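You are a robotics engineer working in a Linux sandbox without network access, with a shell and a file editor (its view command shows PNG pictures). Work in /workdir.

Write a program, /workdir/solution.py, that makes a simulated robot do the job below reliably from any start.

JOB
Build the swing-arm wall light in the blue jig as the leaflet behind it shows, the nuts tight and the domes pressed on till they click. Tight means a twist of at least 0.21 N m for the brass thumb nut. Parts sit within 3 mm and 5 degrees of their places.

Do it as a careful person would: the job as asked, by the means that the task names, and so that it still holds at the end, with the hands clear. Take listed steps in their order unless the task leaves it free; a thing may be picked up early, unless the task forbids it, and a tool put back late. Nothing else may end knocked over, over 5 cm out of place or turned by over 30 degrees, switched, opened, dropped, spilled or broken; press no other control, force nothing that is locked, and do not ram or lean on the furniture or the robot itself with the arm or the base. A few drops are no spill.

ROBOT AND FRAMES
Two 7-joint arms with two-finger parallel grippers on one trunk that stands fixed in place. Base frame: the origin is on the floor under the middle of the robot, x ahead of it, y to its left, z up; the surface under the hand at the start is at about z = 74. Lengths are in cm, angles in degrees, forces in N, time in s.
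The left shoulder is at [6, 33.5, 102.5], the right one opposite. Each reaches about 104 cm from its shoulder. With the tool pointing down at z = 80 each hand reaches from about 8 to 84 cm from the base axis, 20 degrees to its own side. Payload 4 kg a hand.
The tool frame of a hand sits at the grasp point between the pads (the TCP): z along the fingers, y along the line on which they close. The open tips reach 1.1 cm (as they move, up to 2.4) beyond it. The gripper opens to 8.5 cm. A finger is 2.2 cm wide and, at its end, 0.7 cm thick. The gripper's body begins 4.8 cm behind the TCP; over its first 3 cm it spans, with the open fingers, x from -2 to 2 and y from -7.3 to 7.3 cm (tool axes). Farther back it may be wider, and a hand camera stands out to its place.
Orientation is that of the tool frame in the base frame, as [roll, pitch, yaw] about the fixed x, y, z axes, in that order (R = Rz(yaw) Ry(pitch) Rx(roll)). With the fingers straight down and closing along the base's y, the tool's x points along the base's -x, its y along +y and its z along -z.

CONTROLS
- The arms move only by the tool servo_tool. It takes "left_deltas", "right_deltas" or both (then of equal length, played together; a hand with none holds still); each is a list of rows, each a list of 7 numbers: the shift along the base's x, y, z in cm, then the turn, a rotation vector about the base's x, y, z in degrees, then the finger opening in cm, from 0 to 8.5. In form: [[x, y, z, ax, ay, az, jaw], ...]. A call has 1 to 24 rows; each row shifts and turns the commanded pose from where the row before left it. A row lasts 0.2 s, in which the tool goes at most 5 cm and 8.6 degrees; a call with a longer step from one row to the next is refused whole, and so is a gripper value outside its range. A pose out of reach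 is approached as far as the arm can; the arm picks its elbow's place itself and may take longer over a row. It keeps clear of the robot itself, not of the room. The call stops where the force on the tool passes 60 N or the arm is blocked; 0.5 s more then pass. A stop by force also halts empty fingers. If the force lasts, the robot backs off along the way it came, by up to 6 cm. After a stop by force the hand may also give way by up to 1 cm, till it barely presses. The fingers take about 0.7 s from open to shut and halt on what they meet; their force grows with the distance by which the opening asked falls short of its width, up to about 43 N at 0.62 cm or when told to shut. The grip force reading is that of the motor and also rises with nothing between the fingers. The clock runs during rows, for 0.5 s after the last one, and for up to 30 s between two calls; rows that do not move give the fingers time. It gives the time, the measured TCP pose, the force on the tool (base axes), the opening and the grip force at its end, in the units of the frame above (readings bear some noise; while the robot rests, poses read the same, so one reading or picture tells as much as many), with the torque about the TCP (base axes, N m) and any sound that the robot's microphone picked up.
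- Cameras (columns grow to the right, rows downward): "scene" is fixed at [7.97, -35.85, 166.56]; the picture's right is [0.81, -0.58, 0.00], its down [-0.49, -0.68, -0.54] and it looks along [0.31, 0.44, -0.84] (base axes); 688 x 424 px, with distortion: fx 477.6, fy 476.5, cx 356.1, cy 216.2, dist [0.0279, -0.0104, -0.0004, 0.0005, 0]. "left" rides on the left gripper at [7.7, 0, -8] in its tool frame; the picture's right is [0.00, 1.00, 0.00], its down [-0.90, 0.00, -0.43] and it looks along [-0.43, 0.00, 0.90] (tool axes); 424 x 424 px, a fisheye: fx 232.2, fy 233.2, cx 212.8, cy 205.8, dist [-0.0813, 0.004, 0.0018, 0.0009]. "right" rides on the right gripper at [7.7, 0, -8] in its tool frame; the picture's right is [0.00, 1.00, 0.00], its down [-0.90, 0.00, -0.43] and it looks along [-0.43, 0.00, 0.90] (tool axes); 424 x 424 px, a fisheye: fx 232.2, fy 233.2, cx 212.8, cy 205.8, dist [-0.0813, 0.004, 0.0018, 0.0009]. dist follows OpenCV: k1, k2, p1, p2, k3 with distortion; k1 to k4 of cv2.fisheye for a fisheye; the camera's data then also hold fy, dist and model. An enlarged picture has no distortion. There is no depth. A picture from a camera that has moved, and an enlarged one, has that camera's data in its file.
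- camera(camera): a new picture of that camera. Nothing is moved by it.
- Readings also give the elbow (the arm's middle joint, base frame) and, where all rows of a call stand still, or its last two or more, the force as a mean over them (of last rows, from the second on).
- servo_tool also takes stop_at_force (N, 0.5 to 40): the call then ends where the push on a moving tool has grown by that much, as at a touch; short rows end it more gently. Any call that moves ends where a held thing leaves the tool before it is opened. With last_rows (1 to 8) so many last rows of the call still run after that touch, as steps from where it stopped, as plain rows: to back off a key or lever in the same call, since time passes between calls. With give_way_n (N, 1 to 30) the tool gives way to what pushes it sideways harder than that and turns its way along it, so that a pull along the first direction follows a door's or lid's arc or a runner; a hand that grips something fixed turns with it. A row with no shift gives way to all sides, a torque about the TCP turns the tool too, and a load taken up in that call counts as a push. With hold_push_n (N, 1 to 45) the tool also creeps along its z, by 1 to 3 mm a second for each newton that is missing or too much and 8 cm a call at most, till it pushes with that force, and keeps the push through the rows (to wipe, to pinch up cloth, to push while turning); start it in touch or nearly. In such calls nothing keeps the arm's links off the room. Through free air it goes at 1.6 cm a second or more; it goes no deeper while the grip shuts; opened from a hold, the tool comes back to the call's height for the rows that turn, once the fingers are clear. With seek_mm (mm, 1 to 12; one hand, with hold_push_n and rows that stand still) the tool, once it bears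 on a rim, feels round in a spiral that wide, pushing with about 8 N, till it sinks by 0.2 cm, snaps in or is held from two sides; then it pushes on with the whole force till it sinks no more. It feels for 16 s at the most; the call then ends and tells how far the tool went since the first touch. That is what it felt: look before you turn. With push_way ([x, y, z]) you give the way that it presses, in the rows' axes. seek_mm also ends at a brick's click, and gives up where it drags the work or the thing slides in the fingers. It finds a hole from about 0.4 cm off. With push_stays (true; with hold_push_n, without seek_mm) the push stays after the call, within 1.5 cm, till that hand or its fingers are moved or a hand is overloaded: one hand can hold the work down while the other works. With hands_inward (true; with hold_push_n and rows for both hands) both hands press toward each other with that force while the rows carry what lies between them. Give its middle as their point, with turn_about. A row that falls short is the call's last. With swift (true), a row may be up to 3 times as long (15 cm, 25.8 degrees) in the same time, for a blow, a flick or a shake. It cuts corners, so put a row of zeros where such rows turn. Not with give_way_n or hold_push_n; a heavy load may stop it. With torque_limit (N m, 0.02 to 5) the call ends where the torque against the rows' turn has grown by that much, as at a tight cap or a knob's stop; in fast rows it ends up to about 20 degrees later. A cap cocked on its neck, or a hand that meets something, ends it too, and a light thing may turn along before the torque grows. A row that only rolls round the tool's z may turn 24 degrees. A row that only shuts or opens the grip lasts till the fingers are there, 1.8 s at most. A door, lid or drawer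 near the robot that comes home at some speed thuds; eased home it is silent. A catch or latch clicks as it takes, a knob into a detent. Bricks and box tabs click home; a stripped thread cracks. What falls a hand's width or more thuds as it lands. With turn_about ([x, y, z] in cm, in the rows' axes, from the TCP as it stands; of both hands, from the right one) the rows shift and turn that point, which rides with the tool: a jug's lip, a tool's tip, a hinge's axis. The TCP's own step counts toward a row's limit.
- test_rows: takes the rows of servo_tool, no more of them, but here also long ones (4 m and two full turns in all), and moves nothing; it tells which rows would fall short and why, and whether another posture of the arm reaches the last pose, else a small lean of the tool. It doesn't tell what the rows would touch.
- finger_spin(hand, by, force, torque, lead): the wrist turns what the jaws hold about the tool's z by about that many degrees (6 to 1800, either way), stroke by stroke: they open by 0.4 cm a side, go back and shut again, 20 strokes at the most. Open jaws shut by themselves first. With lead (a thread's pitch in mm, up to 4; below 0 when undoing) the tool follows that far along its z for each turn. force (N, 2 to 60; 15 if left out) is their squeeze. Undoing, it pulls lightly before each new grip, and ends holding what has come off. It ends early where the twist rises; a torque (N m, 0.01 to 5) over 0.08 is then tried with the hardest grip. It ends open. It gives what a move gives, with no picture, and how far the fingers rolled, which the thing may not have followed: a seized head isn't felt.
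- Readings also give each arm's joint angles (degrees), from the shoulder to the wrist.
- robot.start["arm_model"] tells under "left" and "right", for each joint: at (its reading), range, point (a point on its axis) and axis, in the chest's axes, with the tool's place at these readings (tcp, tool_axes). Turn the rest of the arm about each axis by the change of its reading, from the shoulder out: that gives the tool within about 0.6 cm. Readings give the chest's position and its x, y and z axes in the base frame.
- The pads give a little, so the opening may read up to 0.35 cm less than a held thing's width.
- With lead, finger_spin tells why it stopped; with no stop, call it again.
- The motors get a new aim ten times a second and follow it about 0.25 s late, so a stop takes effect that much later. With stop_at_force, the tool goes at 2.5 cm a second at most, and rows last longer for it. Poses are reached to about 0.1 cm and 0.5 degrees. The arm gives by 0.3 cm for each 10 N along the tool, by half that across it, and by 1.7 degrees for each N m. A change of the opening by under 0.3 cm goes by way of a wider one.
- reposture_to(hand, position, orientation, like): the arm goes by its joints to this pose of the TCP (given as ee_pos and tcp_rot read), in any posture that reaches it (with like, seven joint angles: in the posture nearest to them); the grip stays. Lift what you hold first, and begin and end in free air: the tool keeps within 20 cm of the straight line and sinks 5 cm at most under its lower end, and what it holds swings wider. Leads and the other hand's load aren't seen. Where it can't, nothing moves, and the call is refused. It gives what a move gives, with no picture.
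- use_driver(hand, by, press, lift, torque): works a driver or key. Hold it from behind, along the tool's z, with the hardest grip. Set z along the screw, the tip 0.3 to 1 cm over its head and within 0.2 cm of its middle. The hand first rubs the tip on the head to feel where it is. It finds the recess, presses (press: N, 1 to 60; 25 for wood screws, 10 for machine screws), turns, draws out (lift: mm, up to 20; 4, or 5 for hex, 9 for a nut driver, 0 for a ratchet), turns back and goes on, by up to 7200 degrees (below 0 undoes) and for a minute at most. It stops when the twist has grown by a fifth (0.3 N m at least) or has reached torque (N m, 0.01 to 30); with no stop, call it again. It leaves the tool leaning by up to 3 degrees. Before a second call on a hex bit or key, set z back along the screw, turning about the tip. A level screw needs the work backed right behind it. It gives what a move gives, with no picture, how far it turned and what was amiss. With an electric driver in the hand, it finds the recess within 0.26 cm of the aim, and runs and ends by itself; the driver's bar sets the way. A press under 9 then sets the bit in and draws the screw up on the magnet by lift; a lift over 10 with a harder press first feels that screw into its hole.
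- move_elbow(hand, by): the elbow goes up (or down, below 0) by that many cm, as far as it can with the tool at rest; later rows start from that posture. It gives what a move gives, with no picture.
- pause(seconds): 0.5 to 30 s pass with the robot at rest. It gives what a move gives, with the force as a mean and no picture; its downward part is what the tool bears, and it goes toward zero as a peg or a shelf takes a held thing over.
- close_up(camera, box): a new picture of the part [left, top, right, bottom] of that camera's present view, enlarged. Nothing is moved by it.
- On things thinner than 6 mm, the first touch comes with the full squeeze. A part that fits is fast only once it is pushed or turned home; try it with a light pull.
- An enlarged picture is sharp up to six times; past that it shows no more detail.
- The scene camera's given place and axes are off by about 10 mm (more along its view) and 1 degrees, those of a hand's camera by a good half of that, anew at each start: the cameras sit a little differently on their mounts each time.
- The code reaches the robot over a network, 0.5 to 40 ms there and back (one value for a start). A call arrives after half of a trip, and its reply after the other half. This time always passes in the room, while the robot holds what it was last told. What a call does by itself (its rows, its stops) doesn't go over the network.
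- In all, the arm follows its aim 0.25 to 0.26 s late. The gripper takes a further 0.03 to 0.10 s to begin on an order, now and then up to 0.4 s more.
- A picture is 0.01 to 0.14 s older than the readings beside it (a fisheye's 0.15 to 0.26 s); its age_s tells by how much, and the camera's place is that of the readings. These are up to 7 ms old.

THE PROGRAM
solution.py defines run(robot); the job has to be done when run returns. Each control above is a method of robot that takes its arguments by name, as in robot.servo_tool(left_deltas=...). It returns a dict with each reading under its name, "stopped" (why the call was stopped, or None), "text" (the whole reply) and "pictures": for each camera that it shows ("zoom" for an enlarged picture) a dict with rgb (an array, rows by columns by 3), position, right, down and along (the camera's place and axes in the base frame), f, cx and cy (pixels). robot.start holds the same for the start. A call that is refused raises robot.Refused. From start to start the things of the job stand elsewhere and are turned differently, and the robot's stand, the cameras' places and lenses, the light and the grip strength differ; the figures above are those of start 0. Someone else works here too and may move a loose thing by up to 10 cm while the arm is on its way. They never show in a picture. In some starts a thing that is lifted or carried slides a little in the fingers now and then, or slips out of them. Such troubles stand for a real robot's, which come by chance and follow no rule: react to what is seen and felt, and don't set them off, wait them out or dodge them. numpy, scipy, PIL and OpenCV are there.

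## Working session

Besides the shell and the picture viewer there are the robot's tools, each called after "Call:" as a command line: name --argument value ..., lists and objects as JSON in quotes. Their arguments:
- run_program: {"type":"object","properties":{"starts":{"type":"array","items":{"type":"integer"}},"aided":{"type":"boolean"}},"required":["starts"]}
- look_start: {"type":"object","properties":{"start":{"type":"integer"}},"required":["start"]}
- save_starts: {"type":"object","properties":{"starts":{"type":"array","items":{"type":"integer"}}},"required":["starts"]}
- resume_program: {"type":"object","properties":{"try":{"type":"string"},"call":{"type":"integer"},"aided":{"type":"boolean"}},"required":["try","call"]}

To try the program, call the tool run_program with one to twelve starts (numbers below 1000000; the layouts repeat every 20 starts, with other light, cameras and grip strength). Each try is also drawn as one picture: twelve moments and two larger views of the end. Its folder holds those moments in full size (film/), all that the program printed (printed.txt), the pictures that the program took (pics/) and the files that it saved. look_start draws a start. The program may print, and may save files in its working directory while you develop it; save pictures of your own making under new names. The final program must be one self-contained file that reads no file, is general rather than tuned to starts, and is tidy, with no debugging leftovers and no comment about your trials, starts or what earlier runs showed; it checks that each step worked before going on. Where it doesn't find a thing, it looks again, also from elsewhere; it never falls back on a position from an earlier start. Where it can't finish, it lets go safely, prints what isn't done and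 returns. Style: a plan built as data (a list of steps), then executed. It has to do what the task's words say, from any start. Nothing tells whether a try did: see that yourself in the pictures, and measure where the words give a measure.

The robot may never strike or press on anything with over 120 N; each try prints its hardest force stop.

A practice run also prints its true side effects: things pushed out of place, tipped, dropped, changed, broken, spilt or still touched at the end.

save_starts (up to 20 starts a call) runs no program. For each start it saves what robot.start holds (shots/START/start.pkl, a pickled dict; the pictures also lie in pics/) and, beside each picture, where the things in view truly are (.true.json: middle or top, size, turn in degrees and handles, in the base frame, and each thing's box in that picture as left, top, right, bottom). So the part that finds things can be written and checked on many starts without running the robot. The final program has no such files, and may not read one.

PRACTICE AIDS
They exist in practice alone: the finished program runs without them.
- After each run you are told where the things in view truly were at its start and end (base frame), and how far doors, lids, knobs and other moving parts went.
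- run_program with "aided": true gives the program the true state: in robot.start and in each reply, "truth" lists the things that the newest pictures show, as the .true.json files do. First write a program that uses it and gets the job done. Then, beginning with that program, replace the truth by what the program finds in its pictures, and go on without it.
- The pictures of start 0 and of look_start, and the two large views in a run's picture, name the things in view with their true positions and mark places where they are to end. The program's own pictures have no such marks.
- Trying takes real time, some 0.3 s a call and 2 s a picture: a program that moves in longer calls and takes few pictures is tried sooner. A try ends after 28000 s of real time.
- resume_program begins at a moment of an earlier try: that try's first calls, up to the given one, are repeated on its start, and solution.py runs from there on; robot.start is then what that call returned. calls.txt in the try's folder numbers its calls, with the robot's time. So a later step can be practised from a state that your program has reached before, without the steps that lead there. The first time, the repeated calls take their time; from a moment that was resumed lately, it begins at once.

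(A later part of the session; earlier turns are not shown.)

Call:
run_program --starts '[7,0,3,5,9,10,12,16]' --aided true

```text
start 7: the program crashed; ended at 58 s after 39 calls; force stops 0; side effects: none; picture: runs/008_start7/film.png
truly, at the start (base frame, cm): short twin-rod arm middle [50.3, 31.0, 76.1], turned -180.0 degrees; short twin-rod arm middle [50.3, -22.0, 76.1], turned -180.0 degrees; black wall bracket middle [54.9, 46.8, 76.5], turned -136.0 degrees; black lamp head middle [60.7, -43.7, 76.0], turned -90.0 degrees; flat-sided brass pivot middle [44.0, 39.5, 78.3], turned 106.0 degrees; red friction washer middle [37.0, 23.0, 76.6], turned -90.0 degrees; flat-sided brass pivot middle [43.7, 15.7, 78.3], turned -90.0 degrees; red friction washer middle [37.0, 15.7, 76.6], turned -90.0 degrees; flat-sided brass pivot middle [43.7, 8.4, 78.3], turned -90.0 degrees; red friction washer middle [37.0, 8.4, 76.6], turned -90.0 degrees; brass thumb nut middle [36.7, 0.6, 75.8], turned -90.0 degrees; brass dome middle [43.5, 0.6, 76.3], turned -90.0 degrees; brass thumb nut middle [35.1, -5.6, 75.8], turned -124.0 degrees; brass dome middle [43.5, -6.7, 76.3], turned -90.0 degrees; brass thumb nut middle [36.7, -14.0, 75.8], turned -90.0 degrees; brass dome middle [43.5, -14.0, 76.3], turned -90.0 degrees
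truly, at the end (base frame, cm): short twin-rod arm middle [50.3, 31.0, 76.1], turned -180.0 degrees; short twin-rod arm middle [50.3, -22.0, 76.1], turned -180.0 degrees; black wall bracket middle [54.9, 46.8, 76.5], turned -136.0 degrees; black lamp head middle [60.7, -43.7, 76.0], turned -90.0 degrees; flat-sided brass pivot middle [44.0, 39.5, 78.3], turned 106.0 degrees; red friction washer middle [37.0, 23.0, 76.6], turned -90.0 degrees; flat-sided brass pivot middle [43.7, 15.7, 78.3], turned -90.0 degrees; red friction washer middle [37.0, 15.7, 76.6], turned -90.0 degrees; flat-sided brass pivot middle [43.7, 8.4, 78.3], turned -90.0 degrees; red friction washer middle [37.0, 8.4, 76.6], turned -90.0 degrees; brass thumb nut middle [36.7, 0.6, 75.8], turned -90.0 degrees; brass dome middle [43.5, 0.6, 76.3], turned -90.0 degrees; brass thumb nut middle [35.1, -5.6, 75.8], turned -124.0 degrees; brass dome middle [43.5, -6.7, 76.3], turned -90.0 degrees; brass thumb nut middle [36.7, -14.0, 75.8], turned -90.0 degrees; brass dome middle [43.5, -14.0, 76.3], turned -90.0 degrees
[0 0s] jig spotted 0.909 [55.76  4.5  75.2 ] 0.000
[32 47s] jig [56.51  4.54 75.17] 0.034 [-0.32 -0.1  -0.49 -0.21  0.    0.07] [ 0.39  0.11 -0.31 -0.43  0.33 -0.18]
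[39 58s]    short: left None [-0.08 -0.3  -0.53] [-0.02  0.1   0.19] [-17.6, 31.8, -0.8, 67.2, 0.4, 80.9, 94.0] 
Traceback (most recent call last):
  File "solution.py", line 696, in run
    _run(Recorder(robot)); print("real time %.0f s, cpu %.0f s, %d views" % (_time.time() - _T0, _time.process_time(), _VIEWS[0]))
    ~~~~^^^^^^^^^^^^^^^^^
  File "solution.py", line 656, in run
    hand.move(hand.viewpoint(p,35,-90*s,off=8)); hand.picture([p],17)
    ~~~~~~~~~^^^^^^^^^^^^^^^^^^^^^^^^^^^^^^^^^^
  File "solution.py", line 471, in move
    raise Trouble(f"the {self.name} hand's move ended early ({stop})")
<run_path>.Trouble: the left hand's move ended early (fell short)

start 0: the program ran to its end; ended at 76 s after 52 calls; force stops 0; side effects: none; picture: runs/008_start0/film.png
truly, at the start (base frame, cm): short twin-rod arm middle [50.3, 36.0, 76.1], turned -180.0 degrees; short twin-rod arm middle [50.3, -17.0, 76.1], turned -180.0 degrees; black wall bracket middle [57.6, 49.4, 76.5], turned 150.0 degrees; black lamp head middle [47.5, -28.5, 77.0], turned 143.0 degrees; flat-sided brass pivot middle [43.4, 42.3, 78.3], turned -7.0 degrees; red friction washer middle [37.0, 28.0, 76.6], turned -90.0 degrees; flat-sided brass pivot middle [43.7, 20.7, 78.3], turned -90.0 degrees; red friction washer middle [37.0, 20.7, 76.6], turned -90.0 degrees; flat-sided brass pivot middle [43.7, 13.4, 78.3], turned -90.0 degrees; red friction washer middle [37.0, 13.4, 76.6], turned -90.0 degrees; brass thumb nut middle [34.9, 7.1, 75.8], turned 77.0 degrees; brass dome middle [43.5, 5.6, 76.3], turned -90.0 degrees; brass thumb nut middle [36.7, -1.7, 75.8], turned -90.0 degrees; brass dome middle [43.5, -1.7, 76.3], turned -90.0 degrees; brass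 thumb nut middle [36.7, -9.0, 75.8], turned -90.0 degrees; brass dome middle [43.5, -9.0, 76.3], turned -90.0 degrees
truly, at the end (base frame, cm): short twin-rod arm middle [50.3, 36.0, 76.1], turned -180.0 degrees; short twin-rod arm middle [50.3, -17.0, 76.1], turned -180.0 degrees; black wall bracket middle [57.6, 49.4, 76.5], turned 150.0 degrees; black lamp head middle [47.5, -28.5, 77.0], turned 143.0 degrees; flat-sided brass pivot middle [43.4, 42.3, 78.3], turned -7.0 degrees; red friction washer middle [37.0, 28.0, 76.6], turned -90.0 degrees; flat-sided brass pivot middle [43.7, 20.7, 78.3], turned -90.0 degrees; red friction washer middle [37.0, 20.7, 76.6], turned -90.0 degrees; flat-sided brass pivot middle [43.7, 13.4, 78.3], turned -90.0 degrees; red friction washer middle [37.0, 13.4, 76.6], turned -90.0 degrees; brass thumb nut middle [34.9, 7.1, 75.8], turned 77.0 degrees; brass dome middle [43.5, 5.6, 76.3], turned -90.0 degrees; brass thumb nut middle [36.7, -1.7, 75.8], turned -90.0 degrees; brass dome middle [43.5, -1.7, 76.3], turned -90.0 degrees; brass thumb nut middle [36.7, -9.0, 75.8], turned -90.0 degrees; brass dome middle [43.5, -9.0, 76.3], turned -90.0 degrees
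[0 0s] jig spotted 0.934 [55.76  9.5  75.2 ] 0.000
[32 48s] jig [56.48  9.5  75.22] 0.011 [-0.22 -0.16 -0.71 -0.78  0.   -0.39] [-0.18  0.57  0.42 -0.32  0.1   0.1 ]
real time 74 s, cpu 2 s, 16 views

start 3: the program ran to its end; ended at 74 s after 52 calls; force stops 0; side effects: none; picture: runs/008_start3/film.png
truly, at the start (base frame, cm): short twin-rod arm middle [55.3, 21.0, 76.1], turned -180.0 degrees; short twin-rod arm middle [55.3, -32.0, 76.1], turned -180.0 degrees; black wall bracket middle [58.2, 33.2, 77.1], turned 72.0 degrees; black lamp head middle [58.0, -51.1, 76.4], turned -18.0 degrees; flat-sided brass pivot middle [39.2, 22.2, 78.3], turned -68.0 degrees; red friction washer middle [42.0, 13.0, 76.6], turned -90.0 degrees; flat-sided brass pivot middle [48.4, 34.1, 78.3], turned -92.0 degrees; red friction washer middle [42.0, 5.7, 76.6], turned -90.0 degrees; flat-sided brass pivot middle [48.7, -1.6, 78.3], turned -90.0 degrees; red friction washer middle [42.0, -1.6, 76.6], turned -90.0 degrees; brass thumb nut middle [40.0, -9.7, 75.8], turned 33.0 degrees; brass dome middle [48.5, -9.4, 76.3], turned -90.0 degrees; brass thumb nut middle [41.7, -16.7, 75.8], turned -90.0 degrees; brass dome middle [48.5, -16.7, 76.3], turned -90.0 degrees; brass thumb nut middle [41.7, -24.0, 75.8], turned -90.0 degrees; brass dome middle [48.5, -24.0, 76.3], turned -90.0 degrees
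truly, at the end (base frame, cm): short twin-rod arm middle [55.3, 21.0, 76.1], turned -180.0 degrees; short twin-rod arm middle [55.3, -32.0, 76.1], turned -180.0 degrees; black wall bracket middle [58.2, 33.2, 77.1], turned 72.0 degrees; black lamp head middle [58.0, -51.1, 76.4], turned -18.0 degrees; flat-sided brass pivot middle [39.2, 22.2, 78.3], turned -68.0 degrees; red friction washer middle [42.0, 13.0, 76.6], turned -90.0 degrees; flat-sided brass pivot middle [48.4, 34.1, 78.3], turned -92.0 degrees; red friction washer middle [42.0, 5.7, 76.6], turned -90.0 degrees; flat-sided brass pivot middle [48.7, -1.6, 78.3], turned -90.0 degrees; red friction washer middle [42.0, -1.6, 76.6], turned -90.0 degrees; brass thumb nut middle [40.0, -9.7, 75.8], turned 33.0 degrees; brass dome middle [48.5, -9.4, 76.3], turned -90.0 degrees; brass thumb nut middle [41.7, -16.7, 75.8], turned -90.0 degrees; brass dome middle [48.5, -16.7, 76.3], turned -90.0 degrees; brass thumb nut middle [41.7, -24.0, 75.8], turned -90.0 degrees; brass dome middle [48.5, -24.0, 76.3], turned -90.0 degrees
[0 0s] jig spotted 0.859 [61.25 -5.49 75.2 ] 2.000
[32 48s] jig [61.49 -5.45 75.19] 0.030 [-0.33  0.26  0.14 -0.13  0.11  0.21] [-0.17 -0.27 -0.15  0.35  0.33 -0.36]
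real time 74 s, cpu 2 s, 16 views

start 5: the program ran to its end; ended at 74 s after 52 calls; force stops 0; side effects: none; picture: runs/008_start5/film.png
truly, at the start (base frame, cm): short twin-rod arm middle [50.3, 36.0, 76.1], turned 180.0 degrees; short twin-rod arm middle [50.3, -17.0, 76.1], turned 180.0 degrees; black wall bracket middle [48.3, 47.2, 77.5], turned -92.0 degrees; black lamp head middle [56.7, -29.9, 77.0], turned -156.0 degrees; flat-sided brass pivot middle [31.4, 35.0, 77.8], turned -31.0 degrees; red friction washer middle [37.0, 28.0, 76.6], turned -90.0 degrees; flat-sided brass pivot middle [43.7, 20.7, 78.3], turned -90.0 degrees; red friction washer middle [37.0, 20.7, 76.6], turned -90.0 degrees; flat-sided brass pivot middle [43.7, 13.4, 78.3], turned -90.0 degrees; red friction washer middle [37.0, 13.4, 76.6], turned -90.0 degrees; brass thumb nut middle [36.7, 5.6, 75.8], turned -90.0 degrees; brass dome middle [43.5, 5.6, 76.3], turned -90.0 degrees; brass thumb nut middle [36.7, -1.7, 75.8], turned -90.0 degrees; brass dome middle [43.5, -1.7, 76.3], turned -90.0 degrees; brass thumb nut middle [36.7, -9.0, 75.8], turned -90.0 degrees; brass dome middle [43.5, -9.0, 76.3], turned -90.0 degrees
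truly, at the end (base frame, cm): short twin-rod arm middle [50.3, 36.0, 76.1], turned 180.0 degrees; short twin-rod arm middle [50.3, -17.0, 76.1], turned 180.0 degrees; black wall bracket middle [48.3, 47.2, 77.5], turned -92.0 degrees; black lamp head middle [56.7, -29.9, 77.0], turned -156.0 degrees; flat-sided brass pivot middle [31.4, 35.0, 77.8], turned -31.0 degrees; red friction washer middle [37.0, 28.0, 76.6], turned -90.0 degrees; flat-sided brass pivot middle [43.7, 20.7, 78.3], turned -90.0 degrees; red friction washer middle [37.0, 20.7, 76.6], turned -90.0 degrees; flat-sided brass pivot middle [43.7, 13.4, 78.3], turned -90.0 degrees; red friction washer middle [37.0, 13.4, 76.6], turned -90.0 degrees; brass thumb nut middle [36.7, 5.6, 75.8], turned -90.0 degrees; brass dome middle [43.5, 5.6, 76.3], turned -90.0 degrees; brass thumb nut middle [36.7, -1.7, 75.8], turned -90.0 degrees; brass dome middle [43.5, -1.7, 76.3], turned -90.0 degrees; brass thumb nut middle [36.7, -9.0, 75.8], turned -90.0 degrees; brass dome middle [43.5, -9.0, 76.3], turned -90.0 degrees
[0 0s] jig spotted 0.892 [56.26  9.5  75.2 ] 0.000
[32 47s] jig [56.54  9.49 75.12] 0.067 [-0.3   0.46 -0.61 -0.29  0.28  0.72] [-0.16  0.33  0.73  0.05 -0.09 -0.45]
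real time 79 s, cpu 2 s, 16 views

start 9: the program ran to its end; ended at 72 s after 52 calls; force stops 0; side effects: none; picture: runs/008_start9/film.png
truly, at the start (base frame, cm): short twin-rod arm middle [40.3, 21.0, 76.1], turned -180.0 degrees; short twin-rod arm middle [40.3, -32.0, 76.1], turned -180.0 degrees; black wall bracket middle [39.1, 36.7, 76.5], turned 5.0 degrees; black lamp head middle [43.6, -48.7, 76.4], turned 47.0 degrees; flat-sided brass pivot middle [33.7, 13.0, 78.3], turned -90.0 degrees; red friction washer middle [27.0, 13.0, 76.6], turned -90.0 degrees; flat-sided brass pivot middle [33.7, 5.7, 78.3], turned -90.0 degrees; red friction washer middle [27.0, 5.7, 76.6], turned -90.0 degrees; flat-sided brass pivot middle [33.7, -1.6, 78.3], turned -90.0 degrees; red friction washer middle [27.0, -1.6, 76.6], turned -90.0 degrees; brass thumb nut middle [26.7, -9.4, 75.8], turned -90.0 degrees; brass dome middle [33.5, -9.4, 76.3], turned -90.0 degrees; brass thumb nut middle [26.7, -16.7, 75.8], turned -90.0 degrees; brass dome middle [33.5, -16.7, 76.3], turned -90.0 degrees; brass thumb nut middle [26.7, -24.0, 75.8], turned -90.0 degrees; brass dome middle [33.5, -24.0, 76.3], turned -90.0 degrees
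truly, at the end (base frame, cm): short twin-rod arm middle [40.3, 21.0, 76.1], turned -180.0 degrees; short twin-rod arm middle [40.3, -32.0, 76.1], turned -180.0 degrees; black wall bracket middle [39.1, 36.7, 76.5], turned 5.0 degrees; black lamp head middle [43.6, -48.7, 76.4], turned 47.0 degrees; flat-sided brass pivot middle [33.7, 13.0, 78.3], turned -90.0 degrees; red friction washer middle [27.0, 13.0, 76.6], turned -90.0 degrees; flat-sided brass pivot middle [33.7, 5.7, 78.3], turned -90.0 degrees; red friction washer middle [27.0, 5.7, 76.6], turned -90.0 degrees; flat-sided brass pivot middle [33.7, -1.6, 78.3], turned -90.0 degrees; red friction washer middle [27.0, -1.6, 76.6], turned -90.0 degrees; brass thumb nut middle [26.7, -9.4, 75.8], turned -90.0 degrees; brass dome middle [33.5, -9.4, 76.3], turned -90.0 degrees; brass thumb nut middle [26.7, -16.7, 75.8], turned -90.0 degrees; brass dome middle [33.5, -16.7, 76.3], turned -90.0 degrees; brass thumb nut middle [26.7, -24.0, 75.8], turned -90.0 degrees; brass dome middle [33.5, -24.0, 76.3], turned -90.0 degrees
[0 0s] jig spotted 0.893 [45.76 -6.   75.2 ] 0.000
[32 46s] jig [46.5  -5.48 75.3 ] 0.058 [ 0.4  -0.05  0.2  -0.72  0.4   0.21] [ 0.06 -0.05  0.42  0.1  -0.08 -0.29]
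real time 72 s, cpu 3 s, 16 views

start 10: the program ran to its end; ended at 74 s after 52 calls; force stops 0; side effects: none; picture: runs/008_start10/film.png
truly, at the start (base frame, cm): short twin-rod arm middle [50.3, 36.0, 76.1], turned 180.0 degrees; short twin-rod arm middle [50.3, -17.0, 76.1], turned 180.0 degrees; black wall bracket middle [62.1, 48.5, 76.6], turned 139.0 degrees; black lamp head middle [52.3, -33.2, 76.4], turned 38.0 degrees; flat-sided brass pivot middle [40.1, 44.9, 78.3], turned -82.0 degrees; red friction washer middle [37.0, 28.0, 76.6], turned -90.0 degrees; flat-sided brass pivot middle [43.7, 20.7, 78.3], turned -90.0 degrees; red friction washer middle [37.0, 20.7, 76.6], turned -90.0 degrees; flat-sided brass pivot middle [31.6, 37.3, 77.8], turned -64.0 degrees; red friction washer middle [37.0, 13.4, 76.6], turned -90.0 degrees; brass thumb nut middle [36.7, 5.6, 75.8], turned -90.0 degrees; brass dome middle [43.5, 5.6, 76.3], turned -90.0 degrees; brass thumb nut middle [36.7, -1.7, 75.8], turned -90.0 degrees; brass dome middle [43.5, -1.7, 76.3], turned -90.0 degrees; brass thumb nut middle [35.7, -7.4, 75.8], turned -12.0 degrees; brass dome middle [43.5, -9.0, 76.3], turned -90.0 degrees
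truly, at the end (base frame, cm): short twin-rod arm middle [50.3, 36.0, 76.1], turned 180.0 degrees; short twin-rod arm middle [50.3, -17.0, 76.1], turned 180.0 degrees; black wall bracket middle [62.1, 48.5, 76.6], turned 139.0 degrees; black lamp head middle [52.3, -33.2, 76.4], turned 38.0 degrees; flat-sided brass pivot middle [40.1, 44.9, 78.3], turned -82.0 degrees; red friction washer middle [37.0, 28.0, 76.6], turned -90.0 degrees; flat-sided brass pivot middle [43.7, 20.7, 78.3], turned -90.0 degrees; red friction washer middle [37.0, 20.7, 76.6], turned -90.0 degrees; flat-sided brass pivot middle [31.6, 37.3, 77.8], turned -64.0 degrees; red friction washer middle [37.0, 13.4, 76.6], turned -90.0 degrees; brass thumb nut middle [36.7, 5.6, 75.8], turned -90.0 degrees; brass dome middle [43.5, 5.6, 76.3], turned -90.0 degrees; brass thumb nut middle [36.7, -1.7, 75.8], turned -90.0 degrees; brass dome middle [43.5, -1.7, 76.3], turned -90.0 degrees; brass thumb nut middle [35.7, -7.4, 75.8], turned -12.0 degrees; brass dome middle [43.5, -9.0, 76.3], turned -90.0 degrees
[0 0s] jig spotted 0.829 [56.25  9.49 75.2 ] -2.000
[32 47s] jig [56.52  9.51 75.19] 0.003 [-0.17 -0.16 -0.08  0.01 -0.23  0.29] [-0.34  0.35  1.03 -0.22  0.47  0.51]
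real time 72 s, cpu 2 s, 16 views

start 12: the program crashed; ended at 66 s after 46 calls; force stops 0; side effects: none; picture: runs/008_start12/film.png
truly, at the start (base frame, cm): short twin-rod arm middle [55.3, 36.0, 76.1], turned 180.0 degrees; short twin-rod arm middle [55.3, -17.0, 76.1], turned 180.0 degrees; black wall bracket middle [55.7, 44.5, 78.0], turned -90.0 degrees; black lamp head middle [66.6, -30.9, 76.5], turned 16.0 degrees; flat-sided brass pivot middle [58.4, 52.3, 77.1], turned 47.0 degrees; red friction washer middle [42.0, 28.0, 76.6], turned -90.0 degrees; flat-sided brass pivot middle [39.1, 34.3, 78.3], turned -113.0 degrees; red friction washer middle [42.0, 20.7, 76.6], turned -90.0 degrees; flat-sided brass pivot middle [48.7, 13.4, 78.3], turned -90.0 degrees; red friction washer middle [42.0, 13.4, 76.6], turned -90.0 degrees; brass thumb nut middle [41.7, 5.6, 75.8], turned -90.0 degrees; brass dome middle [48.5, 5.6, 76.3], turned -90.0 degrees; brass thumb nut middle [41.7, -1.7, 75.8], turned -90.0 degrees; brass dome middle [48.5, -1.7, 76.3], turned -90.0 degrees; brass thumb nut middle [41.7, -9.0, 75.8], turned -90.0 degrees; brass dome middle [48.5, -9.0, 76.3], turned -90.0 degrees
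truly, at the end (base frame, cm): short twin-rod arm middle [55.3, 36.0, 76.1], turned 180.0 degrees; short twin-rod arm middle [55.3, -17.0, 76.1], turned 180.0 degrees; black wall bracket middle [55.7, 44.5, 78.0], turned -90.0 degrees; black lamp head middle [66.6, -30.9, 76.5], turned 16.0 degrees; flat-sided brass pivot middle [58.4, 52.3, 77.1], turned 47.0 degrees; red friction washer middle [42.0, 28.0, 76.6], turned -90.0 degrees; flat-sided brass pivot middle [39.1, 34.3, 78.3], turned -113.0 degrees; red friction washer middle [42.0, 20.7, 76.6], turned -90.0 degrees; flat-sided brass pivot middle [48.7, 13.4, 78.3], turned -90.0 degrees; red friction washer middle [42.0, 13.4, 76.6], turned -90.0 degrees; brass thumb nut middle [41.7, 5.6, 75.8], turned -90.0 degrees; brass dome middle [48.5, 5.6, 76.3], turned -90.0 degrees; brass thumb nut middle [41.7, -1.7, 75.8], turned -90.0 degrees; brass dome middle [48.5, -1.7, 76.3], turned -90.0 degrees; brass thumb nut middle [41.7, -9.0, 75.8], turned -90.0 degrees; brass dome middle [48.5, -9.0, 76.3], turned -90.0 degrees
[0 0s] jig spotted 0.917 [61.26  9.   75.2 ] 0.000
[32 48s] jig [61.59  9.49 75.35] 0.340 [-0.02  0.09  0.66  0.11  0.01 -0.11] [ 0.28 -0.05  0.59  0.04  0.16 -0.22]
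[46 66s]    short: right None [ 0.24 -0.51 -0.23] [-0.12  0.19 -0.38] [1.6, 12.7, -1.5, 96.6, 0.3, 70.6, 94.4] 
Traceback (most recent call last):
  File "solution.py", line 696, in run
    _run(Recorder(robot)); print("real time %.0f s, cpu %.0f s, %d views" % (_time.time() - _T0, _time.process_time(), _VIEWS[0]))
    ~~~~^^^^^^^^^^^^^^^^^
  File "solution.py", line 656, in run
    hand.move(hand.viewpoint(p,35,-90*s,off=8)); hand.picture([p],17)
    ~~~~~~~~~^^^^^^^^^^^^^^^^^^^^^^^^^^^^^^^^^^
  File "solution.py", line 471, in move
    raise Trouble(f"the {self.name} hand's move ended early ({stop})")
<run_path>.Trouble: the right hand's move ended early (fell short)

start 16: the program ran to its end; ended at 73 s after 52 calls; force stops 0; side effects: none; picture: runs/008_start16/film.png
truly, at the start (base frame, cm): short twin-rod arm middle [55.3, 36.0, 76.1], turned 180.0 degrees; short twin-rod arm middle [55.3, -17.0, 76.1], turned 180.0 degrees; black wall bracket middle [63.2, 47.4, 76.7], turned 163.0 degrees; black lamp head middle [67.0, -29.4, 76.7], turned -26.0 degrees; flat-sided brass pivot middle [40.8, 42.5, 78.3], turned 2.0 degrees; red friction washer middle [42.0, 28.0, 76.6], turned -90.0 degrees; flat-sided brass pivot middle [48.7, 20.7, 78.3], turned -90.0 degrees; red friction washer middle [42.0, 20.7, 76.6], turned -90.0 degrees; flat-sided brass pivot middle [36.4, 34.2, 77.7], turned -76.0 degrees; red friction washer middle [42.0, 13.4, 76.6], turned -90.0 degrees; brass thumb nut middle [41.7, 5.6, 75.8], turned -90.0 degrees; brass dome middle [48.5, 5.6, 76.3], turned -90.0 degrees; brass thumb nut middle [40.8, -3.0, 75.8], turned 120.0 degrees; brass dome middle [48.5, -1.7, 76.3], turned -90.0 degrees; brass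 thumb nut middle [41.7, -9.0, 75.8], turned -90.0 degrees; brass dome middle [48.5, -9.0, 76.3], turned -90.0 degrees
truly, at the end (base frame, cm): short twin-rod arm middle [55.3, 36.0, 76.1], turned 180.0 degrees; short twin-rod arm middle [55.3, -17.0, 76.1], turned 180.0 degrees; black wall bracket middle [63.2, 47.4, 76.7], turned 163.0 degrees; black lamp head middle [67.0, -29.4, 76.7], turned -26.0 degrees; flat-sided brass pivot middle [40.8, 42.5, 78.3], turned 2.0 degrees; red friction washer middle [42.0, 28.0, 76.6], turned -90.0 degrees; flat-sided brass pivot middle [48.7, 20.7, 78.3], turned -90.0 degrees; red friction washer middle [42.0, 20.7, 76.6], turned -90.0 degrees; flat-sided brass pivot middle [36.4, 34.2, 77.7], turned -76.0 degrees; red friction washer middle [42.0, 13.4, 76.6], turned -90.0 degrees; brass thumb nut middle [41.7, 5.6, 75.8], turned -90.0 degrees; brass dome middle [48.5, 5.6, 76.3], turned -90.0 degrees; brass thumb nut middle [40.8, -3.0, 75.8], turned 120.0 degrees; brass dome middle [48.5, -1.7, 76.3], turned -90.0 degrees; brass thumb nut middle [41.7, -9.0, 75.8], turned -90.0 degrees; brass dome middle [48.5, -9.0, 76.3], turned -90.0 degrees
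[0 0s] jig spotted 0.904 [61.26  9.   75.2 ] 0.000
[32 47s] jig [61.51  9.51 75.18] -0.017 [-0.01  0.12  0.37 -0.07  0.43 -0.14] [-0.09 -0.18 -0.08 -0.46  0.64 -0.46]
real time 82 s, cpu 2 s, 16 views
```

```bash
cd /workdir; ls; ls src dev runs; wc -l src/*.py dev/*.py; cat build.py; cat src/a_geometry.py src/a_kit.py
```

```text
build.py
dev
mont.py
pics
runs
sheet.py
shots
solution.py
src
start0
tr.py
view
dev:
c1.py
cal1.py
devtools.py
fitdev.py
lib.py
lib0.py
off.py
t1.py
t2.py
t3.py
t4.py
x_survey.py

runs:
002_start1
003_start0
004_start0
005_start12
006_start17
007_start4
007_start7
008_start0
008_start10
008_start12
008_start16
008_start3
008_start5
008_start7
008_start9

src:
a_geometry.py
a_kit.py
b_pictures.py
d_hand.py
e_cell.py
  142 src/a_geometry.py
   80 src/a_kit.py
  146 src/b_pictures.py
  158 src/d_hand.py
  120 src/e_cell.py
   11 dev/c1.py
   28 dev/cal1.py
   39 dev/devtools.py
   69 dev/fitdev.py
  685 dev/lib.py
   67 dev/lib0.py
   30 dev/off.py
   17 dev/t1.py
   33 dev/t2.py
   29 dev/t3.py
   19 dev/t4.py
    9 dev/x_survey.py
 1682 total
import sys,glob,re
# build.py [final] [extra.py]
args=sys.argv[1:]; final='final' in args; extra=[a for a in args if a.endswith('.py')]
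s=''.join(open(f).read() for f in sorted(glob.glob('/workdir/src/*.py')))
if final:
    s=''.join(l for l in s.splitlines(True) if not l.rstrip().endswith('#D'))
else:
    s+=''.join('\n\n'+open(f).read() for f in extra)+open('/workdir/dev/devtools.py').read()
compile(s,'solution.py','exec')
open('/workdir/solution.py' if 'lib' not in args else '/workdir/dev/lib.py','w').write(s)
import functools
import itertools
from collections import namedtuple

import cv2
import numpy as np
from scipy.spatial import ConvexHull
from scipy.spatial.transform import Rotation

# ---------------------------------------------------------------- poses (4 x 4; cm, degrees)

X, Y, Z = np.eye(3)


def turn(vector):
    return cv2.Rodrigues(np.radians(np.asarray(vector, float)))[0]


def turn_vector(matrix):
    return Rotation.from_matrix(matrix).as_rotvec(degrees=True)


def pose(place=(0, 0, 0), axes=np.eye(3)):
    result = np.eye(4)
    result[:3, :3], result[:3, 3] = axes, place
    return result


def inverse(frame):
    return pose(-frame[:3, :3].T @ frame[:3, 3], frame[:3, :3].T)


def apply(frame, points):
    return np.asarray(points, float) @ frame[:3, :3].T + frame[:3, 3]


def shifted(frame, by):
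    return pose(frame[:3, 3] + by, frame[:3, :3])


def nudged(frame, step):
    """The frame shifted and turned by six numbers along its own axes."""
    return frame @ pose(step[:3], turn(step[3:6]))


def norm(vector):
    return np.linalg.norm(vector, axis=-1)


def unit(vector):
    return vector / np.maximum(norm(vector), 1e-9)[..., None]


def angle_between(a, b):
    return np.degrees(np.arctan2(norm(np.cross(a, b)), np.dot(a, b)))


def turn_onto(a, b):
    """The rotation vector of the smallest turn that lays direction a on direction b."""
    return unit(np.cross(a, b)) * angle_between(a, b)


def heading(vector):
    return np.degrees(np.arctan2(vector[1], vector[0]))


def wrapped(angle, period=360):
    return (angle + period / 2) % period - period / 2


def tilt(frame):
    return angle_between(frame[:3, 2], Z)


# ---------------------------------------------------------------- shapes


def lathe(profile, centre=(0, 0, 0), axis=Z, sides=36):
    """The corners of a turned solid; profile lists (height along the axis, radius)."""
    angles = np.arange(sides) * 2 * np.pi / sides
    ring = np.outer(np.cos(angles), np.roll(axis, 1)) + np.outer(np.sin(angles), np.roll(axis, 2))
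    return np.vstack([np.add(centre, height * axis) + radius * ring for height, radius in profile])


def box(x, y, z):
    return np.array(list(itertools.product(x, y, z)), float)


class Shape:
    """A thing made of convex solids (colour, corners), with the rims of holes drawn on its faces."""

    def __init__(self, solids, rims=(), spacing=0.35):
        self.colours, solids = zip(*solids)
        self.solids, self.planes, edges = solids, [], []
        for index, corners in enumerate(solids):
            hull = ConvexHull(corners)
            self.planes.append(np.unique(hull.equations.round(5), axis=0))
            for face, others in enumerate(hull.neighbors):
                for corner, other in enumerate(others):
                    one, two = hull.equations[face, :3], hull.equations[other, :3]
                    if face < other and one @ two < 0.99999:
                        a, b = corners[np.delete(hull.simplices[face], corner)]
                        edges.append((a, b, one, two, index))
        for centre, normal, radius in rims:
            ring = lathe([(0, radius)], centre, np.abs(normal), 24)
            edges += [(a, b, normal, normal, -1) for a, b in zip(ring, np.roll(ring, 1, 0))]
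        rows = []
        for a, b, one, two, index in edges:
            count = int(np.ceil(norm(b - a) / spacing - 0.3)) or 1
            rows += [np.r_[a + (b - a) * (k + 0.5) / count, unit(b - a), one, two, index] for k in range(count)]
        rows = np.array(rows)
        self.points, self.tangents, self.side_a, self.side_b = (rows[:, k:k + 3] for k in (0, 3, 6, 9))
        self.owner = rows[:, 12].astype(int)
        self.crease = ((self.side_a * self.side_b).sum(1) < 0.8) | (self.owner < 0)
        self.corners = np.vstack(solids)
        self.middle = (self.corners.min(0) + self.corners.max(0)) / 2
        self.radius = norm(self.corners - self.middle).max()

    def hits(self, eye, points, margin=0.0):
        """For each solid and point: how far along the line from the eye to the point it is entered (inf: never)."""
        entries = []
        for planes in self.planes:
            start = planes[:, :3] @ eye + planes[:, 3] - margin
            rate = (points - eye) @ planes[:, :3].T
            where = -start / np.where(np.abs(rate) < 1e-9, 1e-9, rate)
            enter = np.where(rate < 0, where, 0).max(1)
            leave = np.where(rate < 0, np.inf, where).min(1)
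            entries.append(np.where((enter > 0) & (enter < leave), enter, np.inf))
        return np.array(entries)

    def gap(self, points):
        """Roughly the distance of each point from the surface; below zero inside."""
        return np.min([(points @ planes[:, :3].T + planes[:, 3]).max(1) for planes in self.planes], axis=0)

    def edges_seen_from(self, eye):
        """The indices of the edge points that show, and which of them lie on a solid's outline."""
        sight = eye - self.points
        front_a, front_b = (sight * self.side_a).sum(1) > 0, (sight * self.side_b).sum(1) > 0
        outline = front_a != front_b
        index = np.flatnonzero(outline | (self.crease & front_a))
        index = index[self.hits(eye, self.points[index], -0.02).min(0) > 0.999]
        return index, outline[index]


# ---------------------------------------------------------------- the kit (its measures in cm)

BLACK, BRASS, RED, OTHER = range(4)
EYE_RADIUS, EYE_HALF, ARM_HALF = 2.3, 0.9, 9.5
BASE_HEIGHT, PIVOT_HEIGHT, WASHER_HALF, NUT_HALF, DOME_HEIGHT = 0.6, 6.23, 0.2, 0.65, 2.2
BOARD_HEIGHT, PLATE_TOP, POCKET_FLOOR = 1.2, 1.2, 2.62
POCKETS = {"left": (-5.0, 17.22), "middle": (3.0, 0.0), "right": (-5.0, -17.22)}


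def disc(radius, half, x=0.0):
    return lathe([(-half, radius), (half, radius)], (x, 0, 0))


def bore(half, radius=0.6, x=0.0):
    return [((x, 0, side * half), side * Z, radius) for side in (-1, 1)]


def ridge(centre, along, half_length, half_width, heights):
    """A wall with a bevelled top; heights are those of its foot, its shoulder and its crest."""
    across = np.cross(Z, along)
    return np.array([np.add(centre, end * half_length * along + side * width * across + height * Z)
                     for end in (-1, 1) for side in (-1, 1)
                     for width, height in zip((half_width, half_width, 0.09), heights)])


def jig_solids():
    """The jig's origin is on the board under it; x points away from the robot."""
    solids = [box((-8.46, 7.95), (-20.97, 20.97), (0, PLATE_TOP))]
    for x, y in POCKETS.values():
        solids.append(box((x - 2.48, x + 2.48), (y - 2.99, y + 2.99), (PLATE_TOP, POCKET_FLOOR)))
        for side in (-1, 1):
            solids.append(ridge((x, y + side * 2.74, 0), X, 2.48, 0.25, (POCKET_FLOOR, 2.87, 3.16)))
            solids.append(ridge((x + side * 2.23, y, 0), Y, 2.99, 0.25, (POCKET_FLOOR, 2.87, 3.16)))
    for x, y, half, heights in ((0.8, 17.2, 1.38, (5.78, 6.37, 6.87)), (1.0, -17.2, 2.18, (2.71, 4.19, 4.66))):
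        solids.append(box((x - 0.49, x + 0.49), (y - half, y + half), (PLATE_TOP, heights[0])))
        solids += [ridge((x, y + side * (half - 0.34), 0), X, 0.49, 0.34, heights) for side in (-1, 1)]
    return [(OTHER, solid) for solid in solids]


def peg_solids():
    """The wooden pegs and the rest on the board, in the jig's frame."""
    solids = [box((-4.5, -3.5), (-36, -34), (0, 1.2))]
    for x, y, height in ((-10, -35, 1.6), (-9, 35, 1.9), *((-19.5, y, 1.2) for y in (3.9, 11.2, 18.5))):
        solids.append(lathe([(0, 1.4), (height, 1.4)], (x, y, 0), sides=12))
        solids.append(lathe([(height, 0.42), (height + 0.85, 0.42)], (x, y, 0), sides=8))
    return [(OTHER, solid) for solid in solids]


def pivot_solids():
    arc = np.linspace(-1, 1, 11) * np.arcsin(1.85 / 2.36)
    base = np.array([(2.36 * np.sin(a), side * 2.36 * np.cos(a), z)
                     for a in arc for side in (-1, 1) for z in (0, BASE_HEIGHT)])
    stud = lathe([(BASE_HEIGHT, 0.495), (PIVOT_HEIGHT - 0.24, 0.495), (PIVOT_HEIGHT, 0.3)], sides=20)
    return [(BRASS, base), (OTHER, stud)]


def turned_along_x(colour, *profile, y=0.0, sides=36):
    return colour, lathe(profile, (0, y, 0), X, sides)


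JIG = Shape(jig_solids())
PEGS = Shape(peg_solids(), spacing=1.0)
BOARD = Shape([(OTHER, box((-23, 9), (-40, 40), (-BOARD_HEIGHT, 0)))], spacing=1.0)
SHAPES = {
    "pivot": Shape(pivot_solids()),
    "washer": Shape([(RED, disc(2.0, WASHER_HALF - 0.04))], bore(WASHER_HALF - 0.04, 0.63)),
    "nut": Shape([(BRASS, lathe([(-0.65, 1.31), (-0.55, 1.4), (0.55, 1.4), (0.65, 1.31)]))], bore(NUT_HALF, 0.53)),
    "dome": Shape([(BRASS, lathe([(0, 2.27), (1.05, 2.27), (1.5, 2.1), (1.9, 1.6), (2.15, 0.85), (2.2, 0.1)]))]),
    "arm": Shape([(BLACK, disc(EYE_RADIUS, 0.86, -ARM_HALF)), (BLACK, disc(2.9, 0.86, ARM_HALF)),
                  *(turned_along_x(BLACK, (-8.2, 0.44), (7.5, 0.44), y=y, sides=12) for y in (-1.36, 1.36))],
                 bore(0.86, x=-ARM_HALF) + bore(0.86, x=ARM_HALF)),
    "lamp": Shape([(BLACK, disc(EYE_RADIUS, 0.86)), turned_along_x(BRASS, (2.2, 0.6), (3.58, 0.6), sides=20),
                   turned_along_x(BRASS, (3.58, 0.89), (4.12, 1.39), (7.61, 1.39)),
                   turned_along_x(BLACK, (7.61, 1.56), (11.96, 2.8))], bore(0.86)),
    "bracket": Shape([(BLACK, disc(EYE_RADIUS, 0.86)), turned_along_x(BRASS, (2.2, 0.59), (7.6, 0.59), sides=20),
                      turned_along_x(BLACK, (7.5, 1.0), (7.72, 2.45), (7.9, 2.7), (8.2, 2.8), (8.72, 2.79))],
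                     bore(0.86)),
}
```

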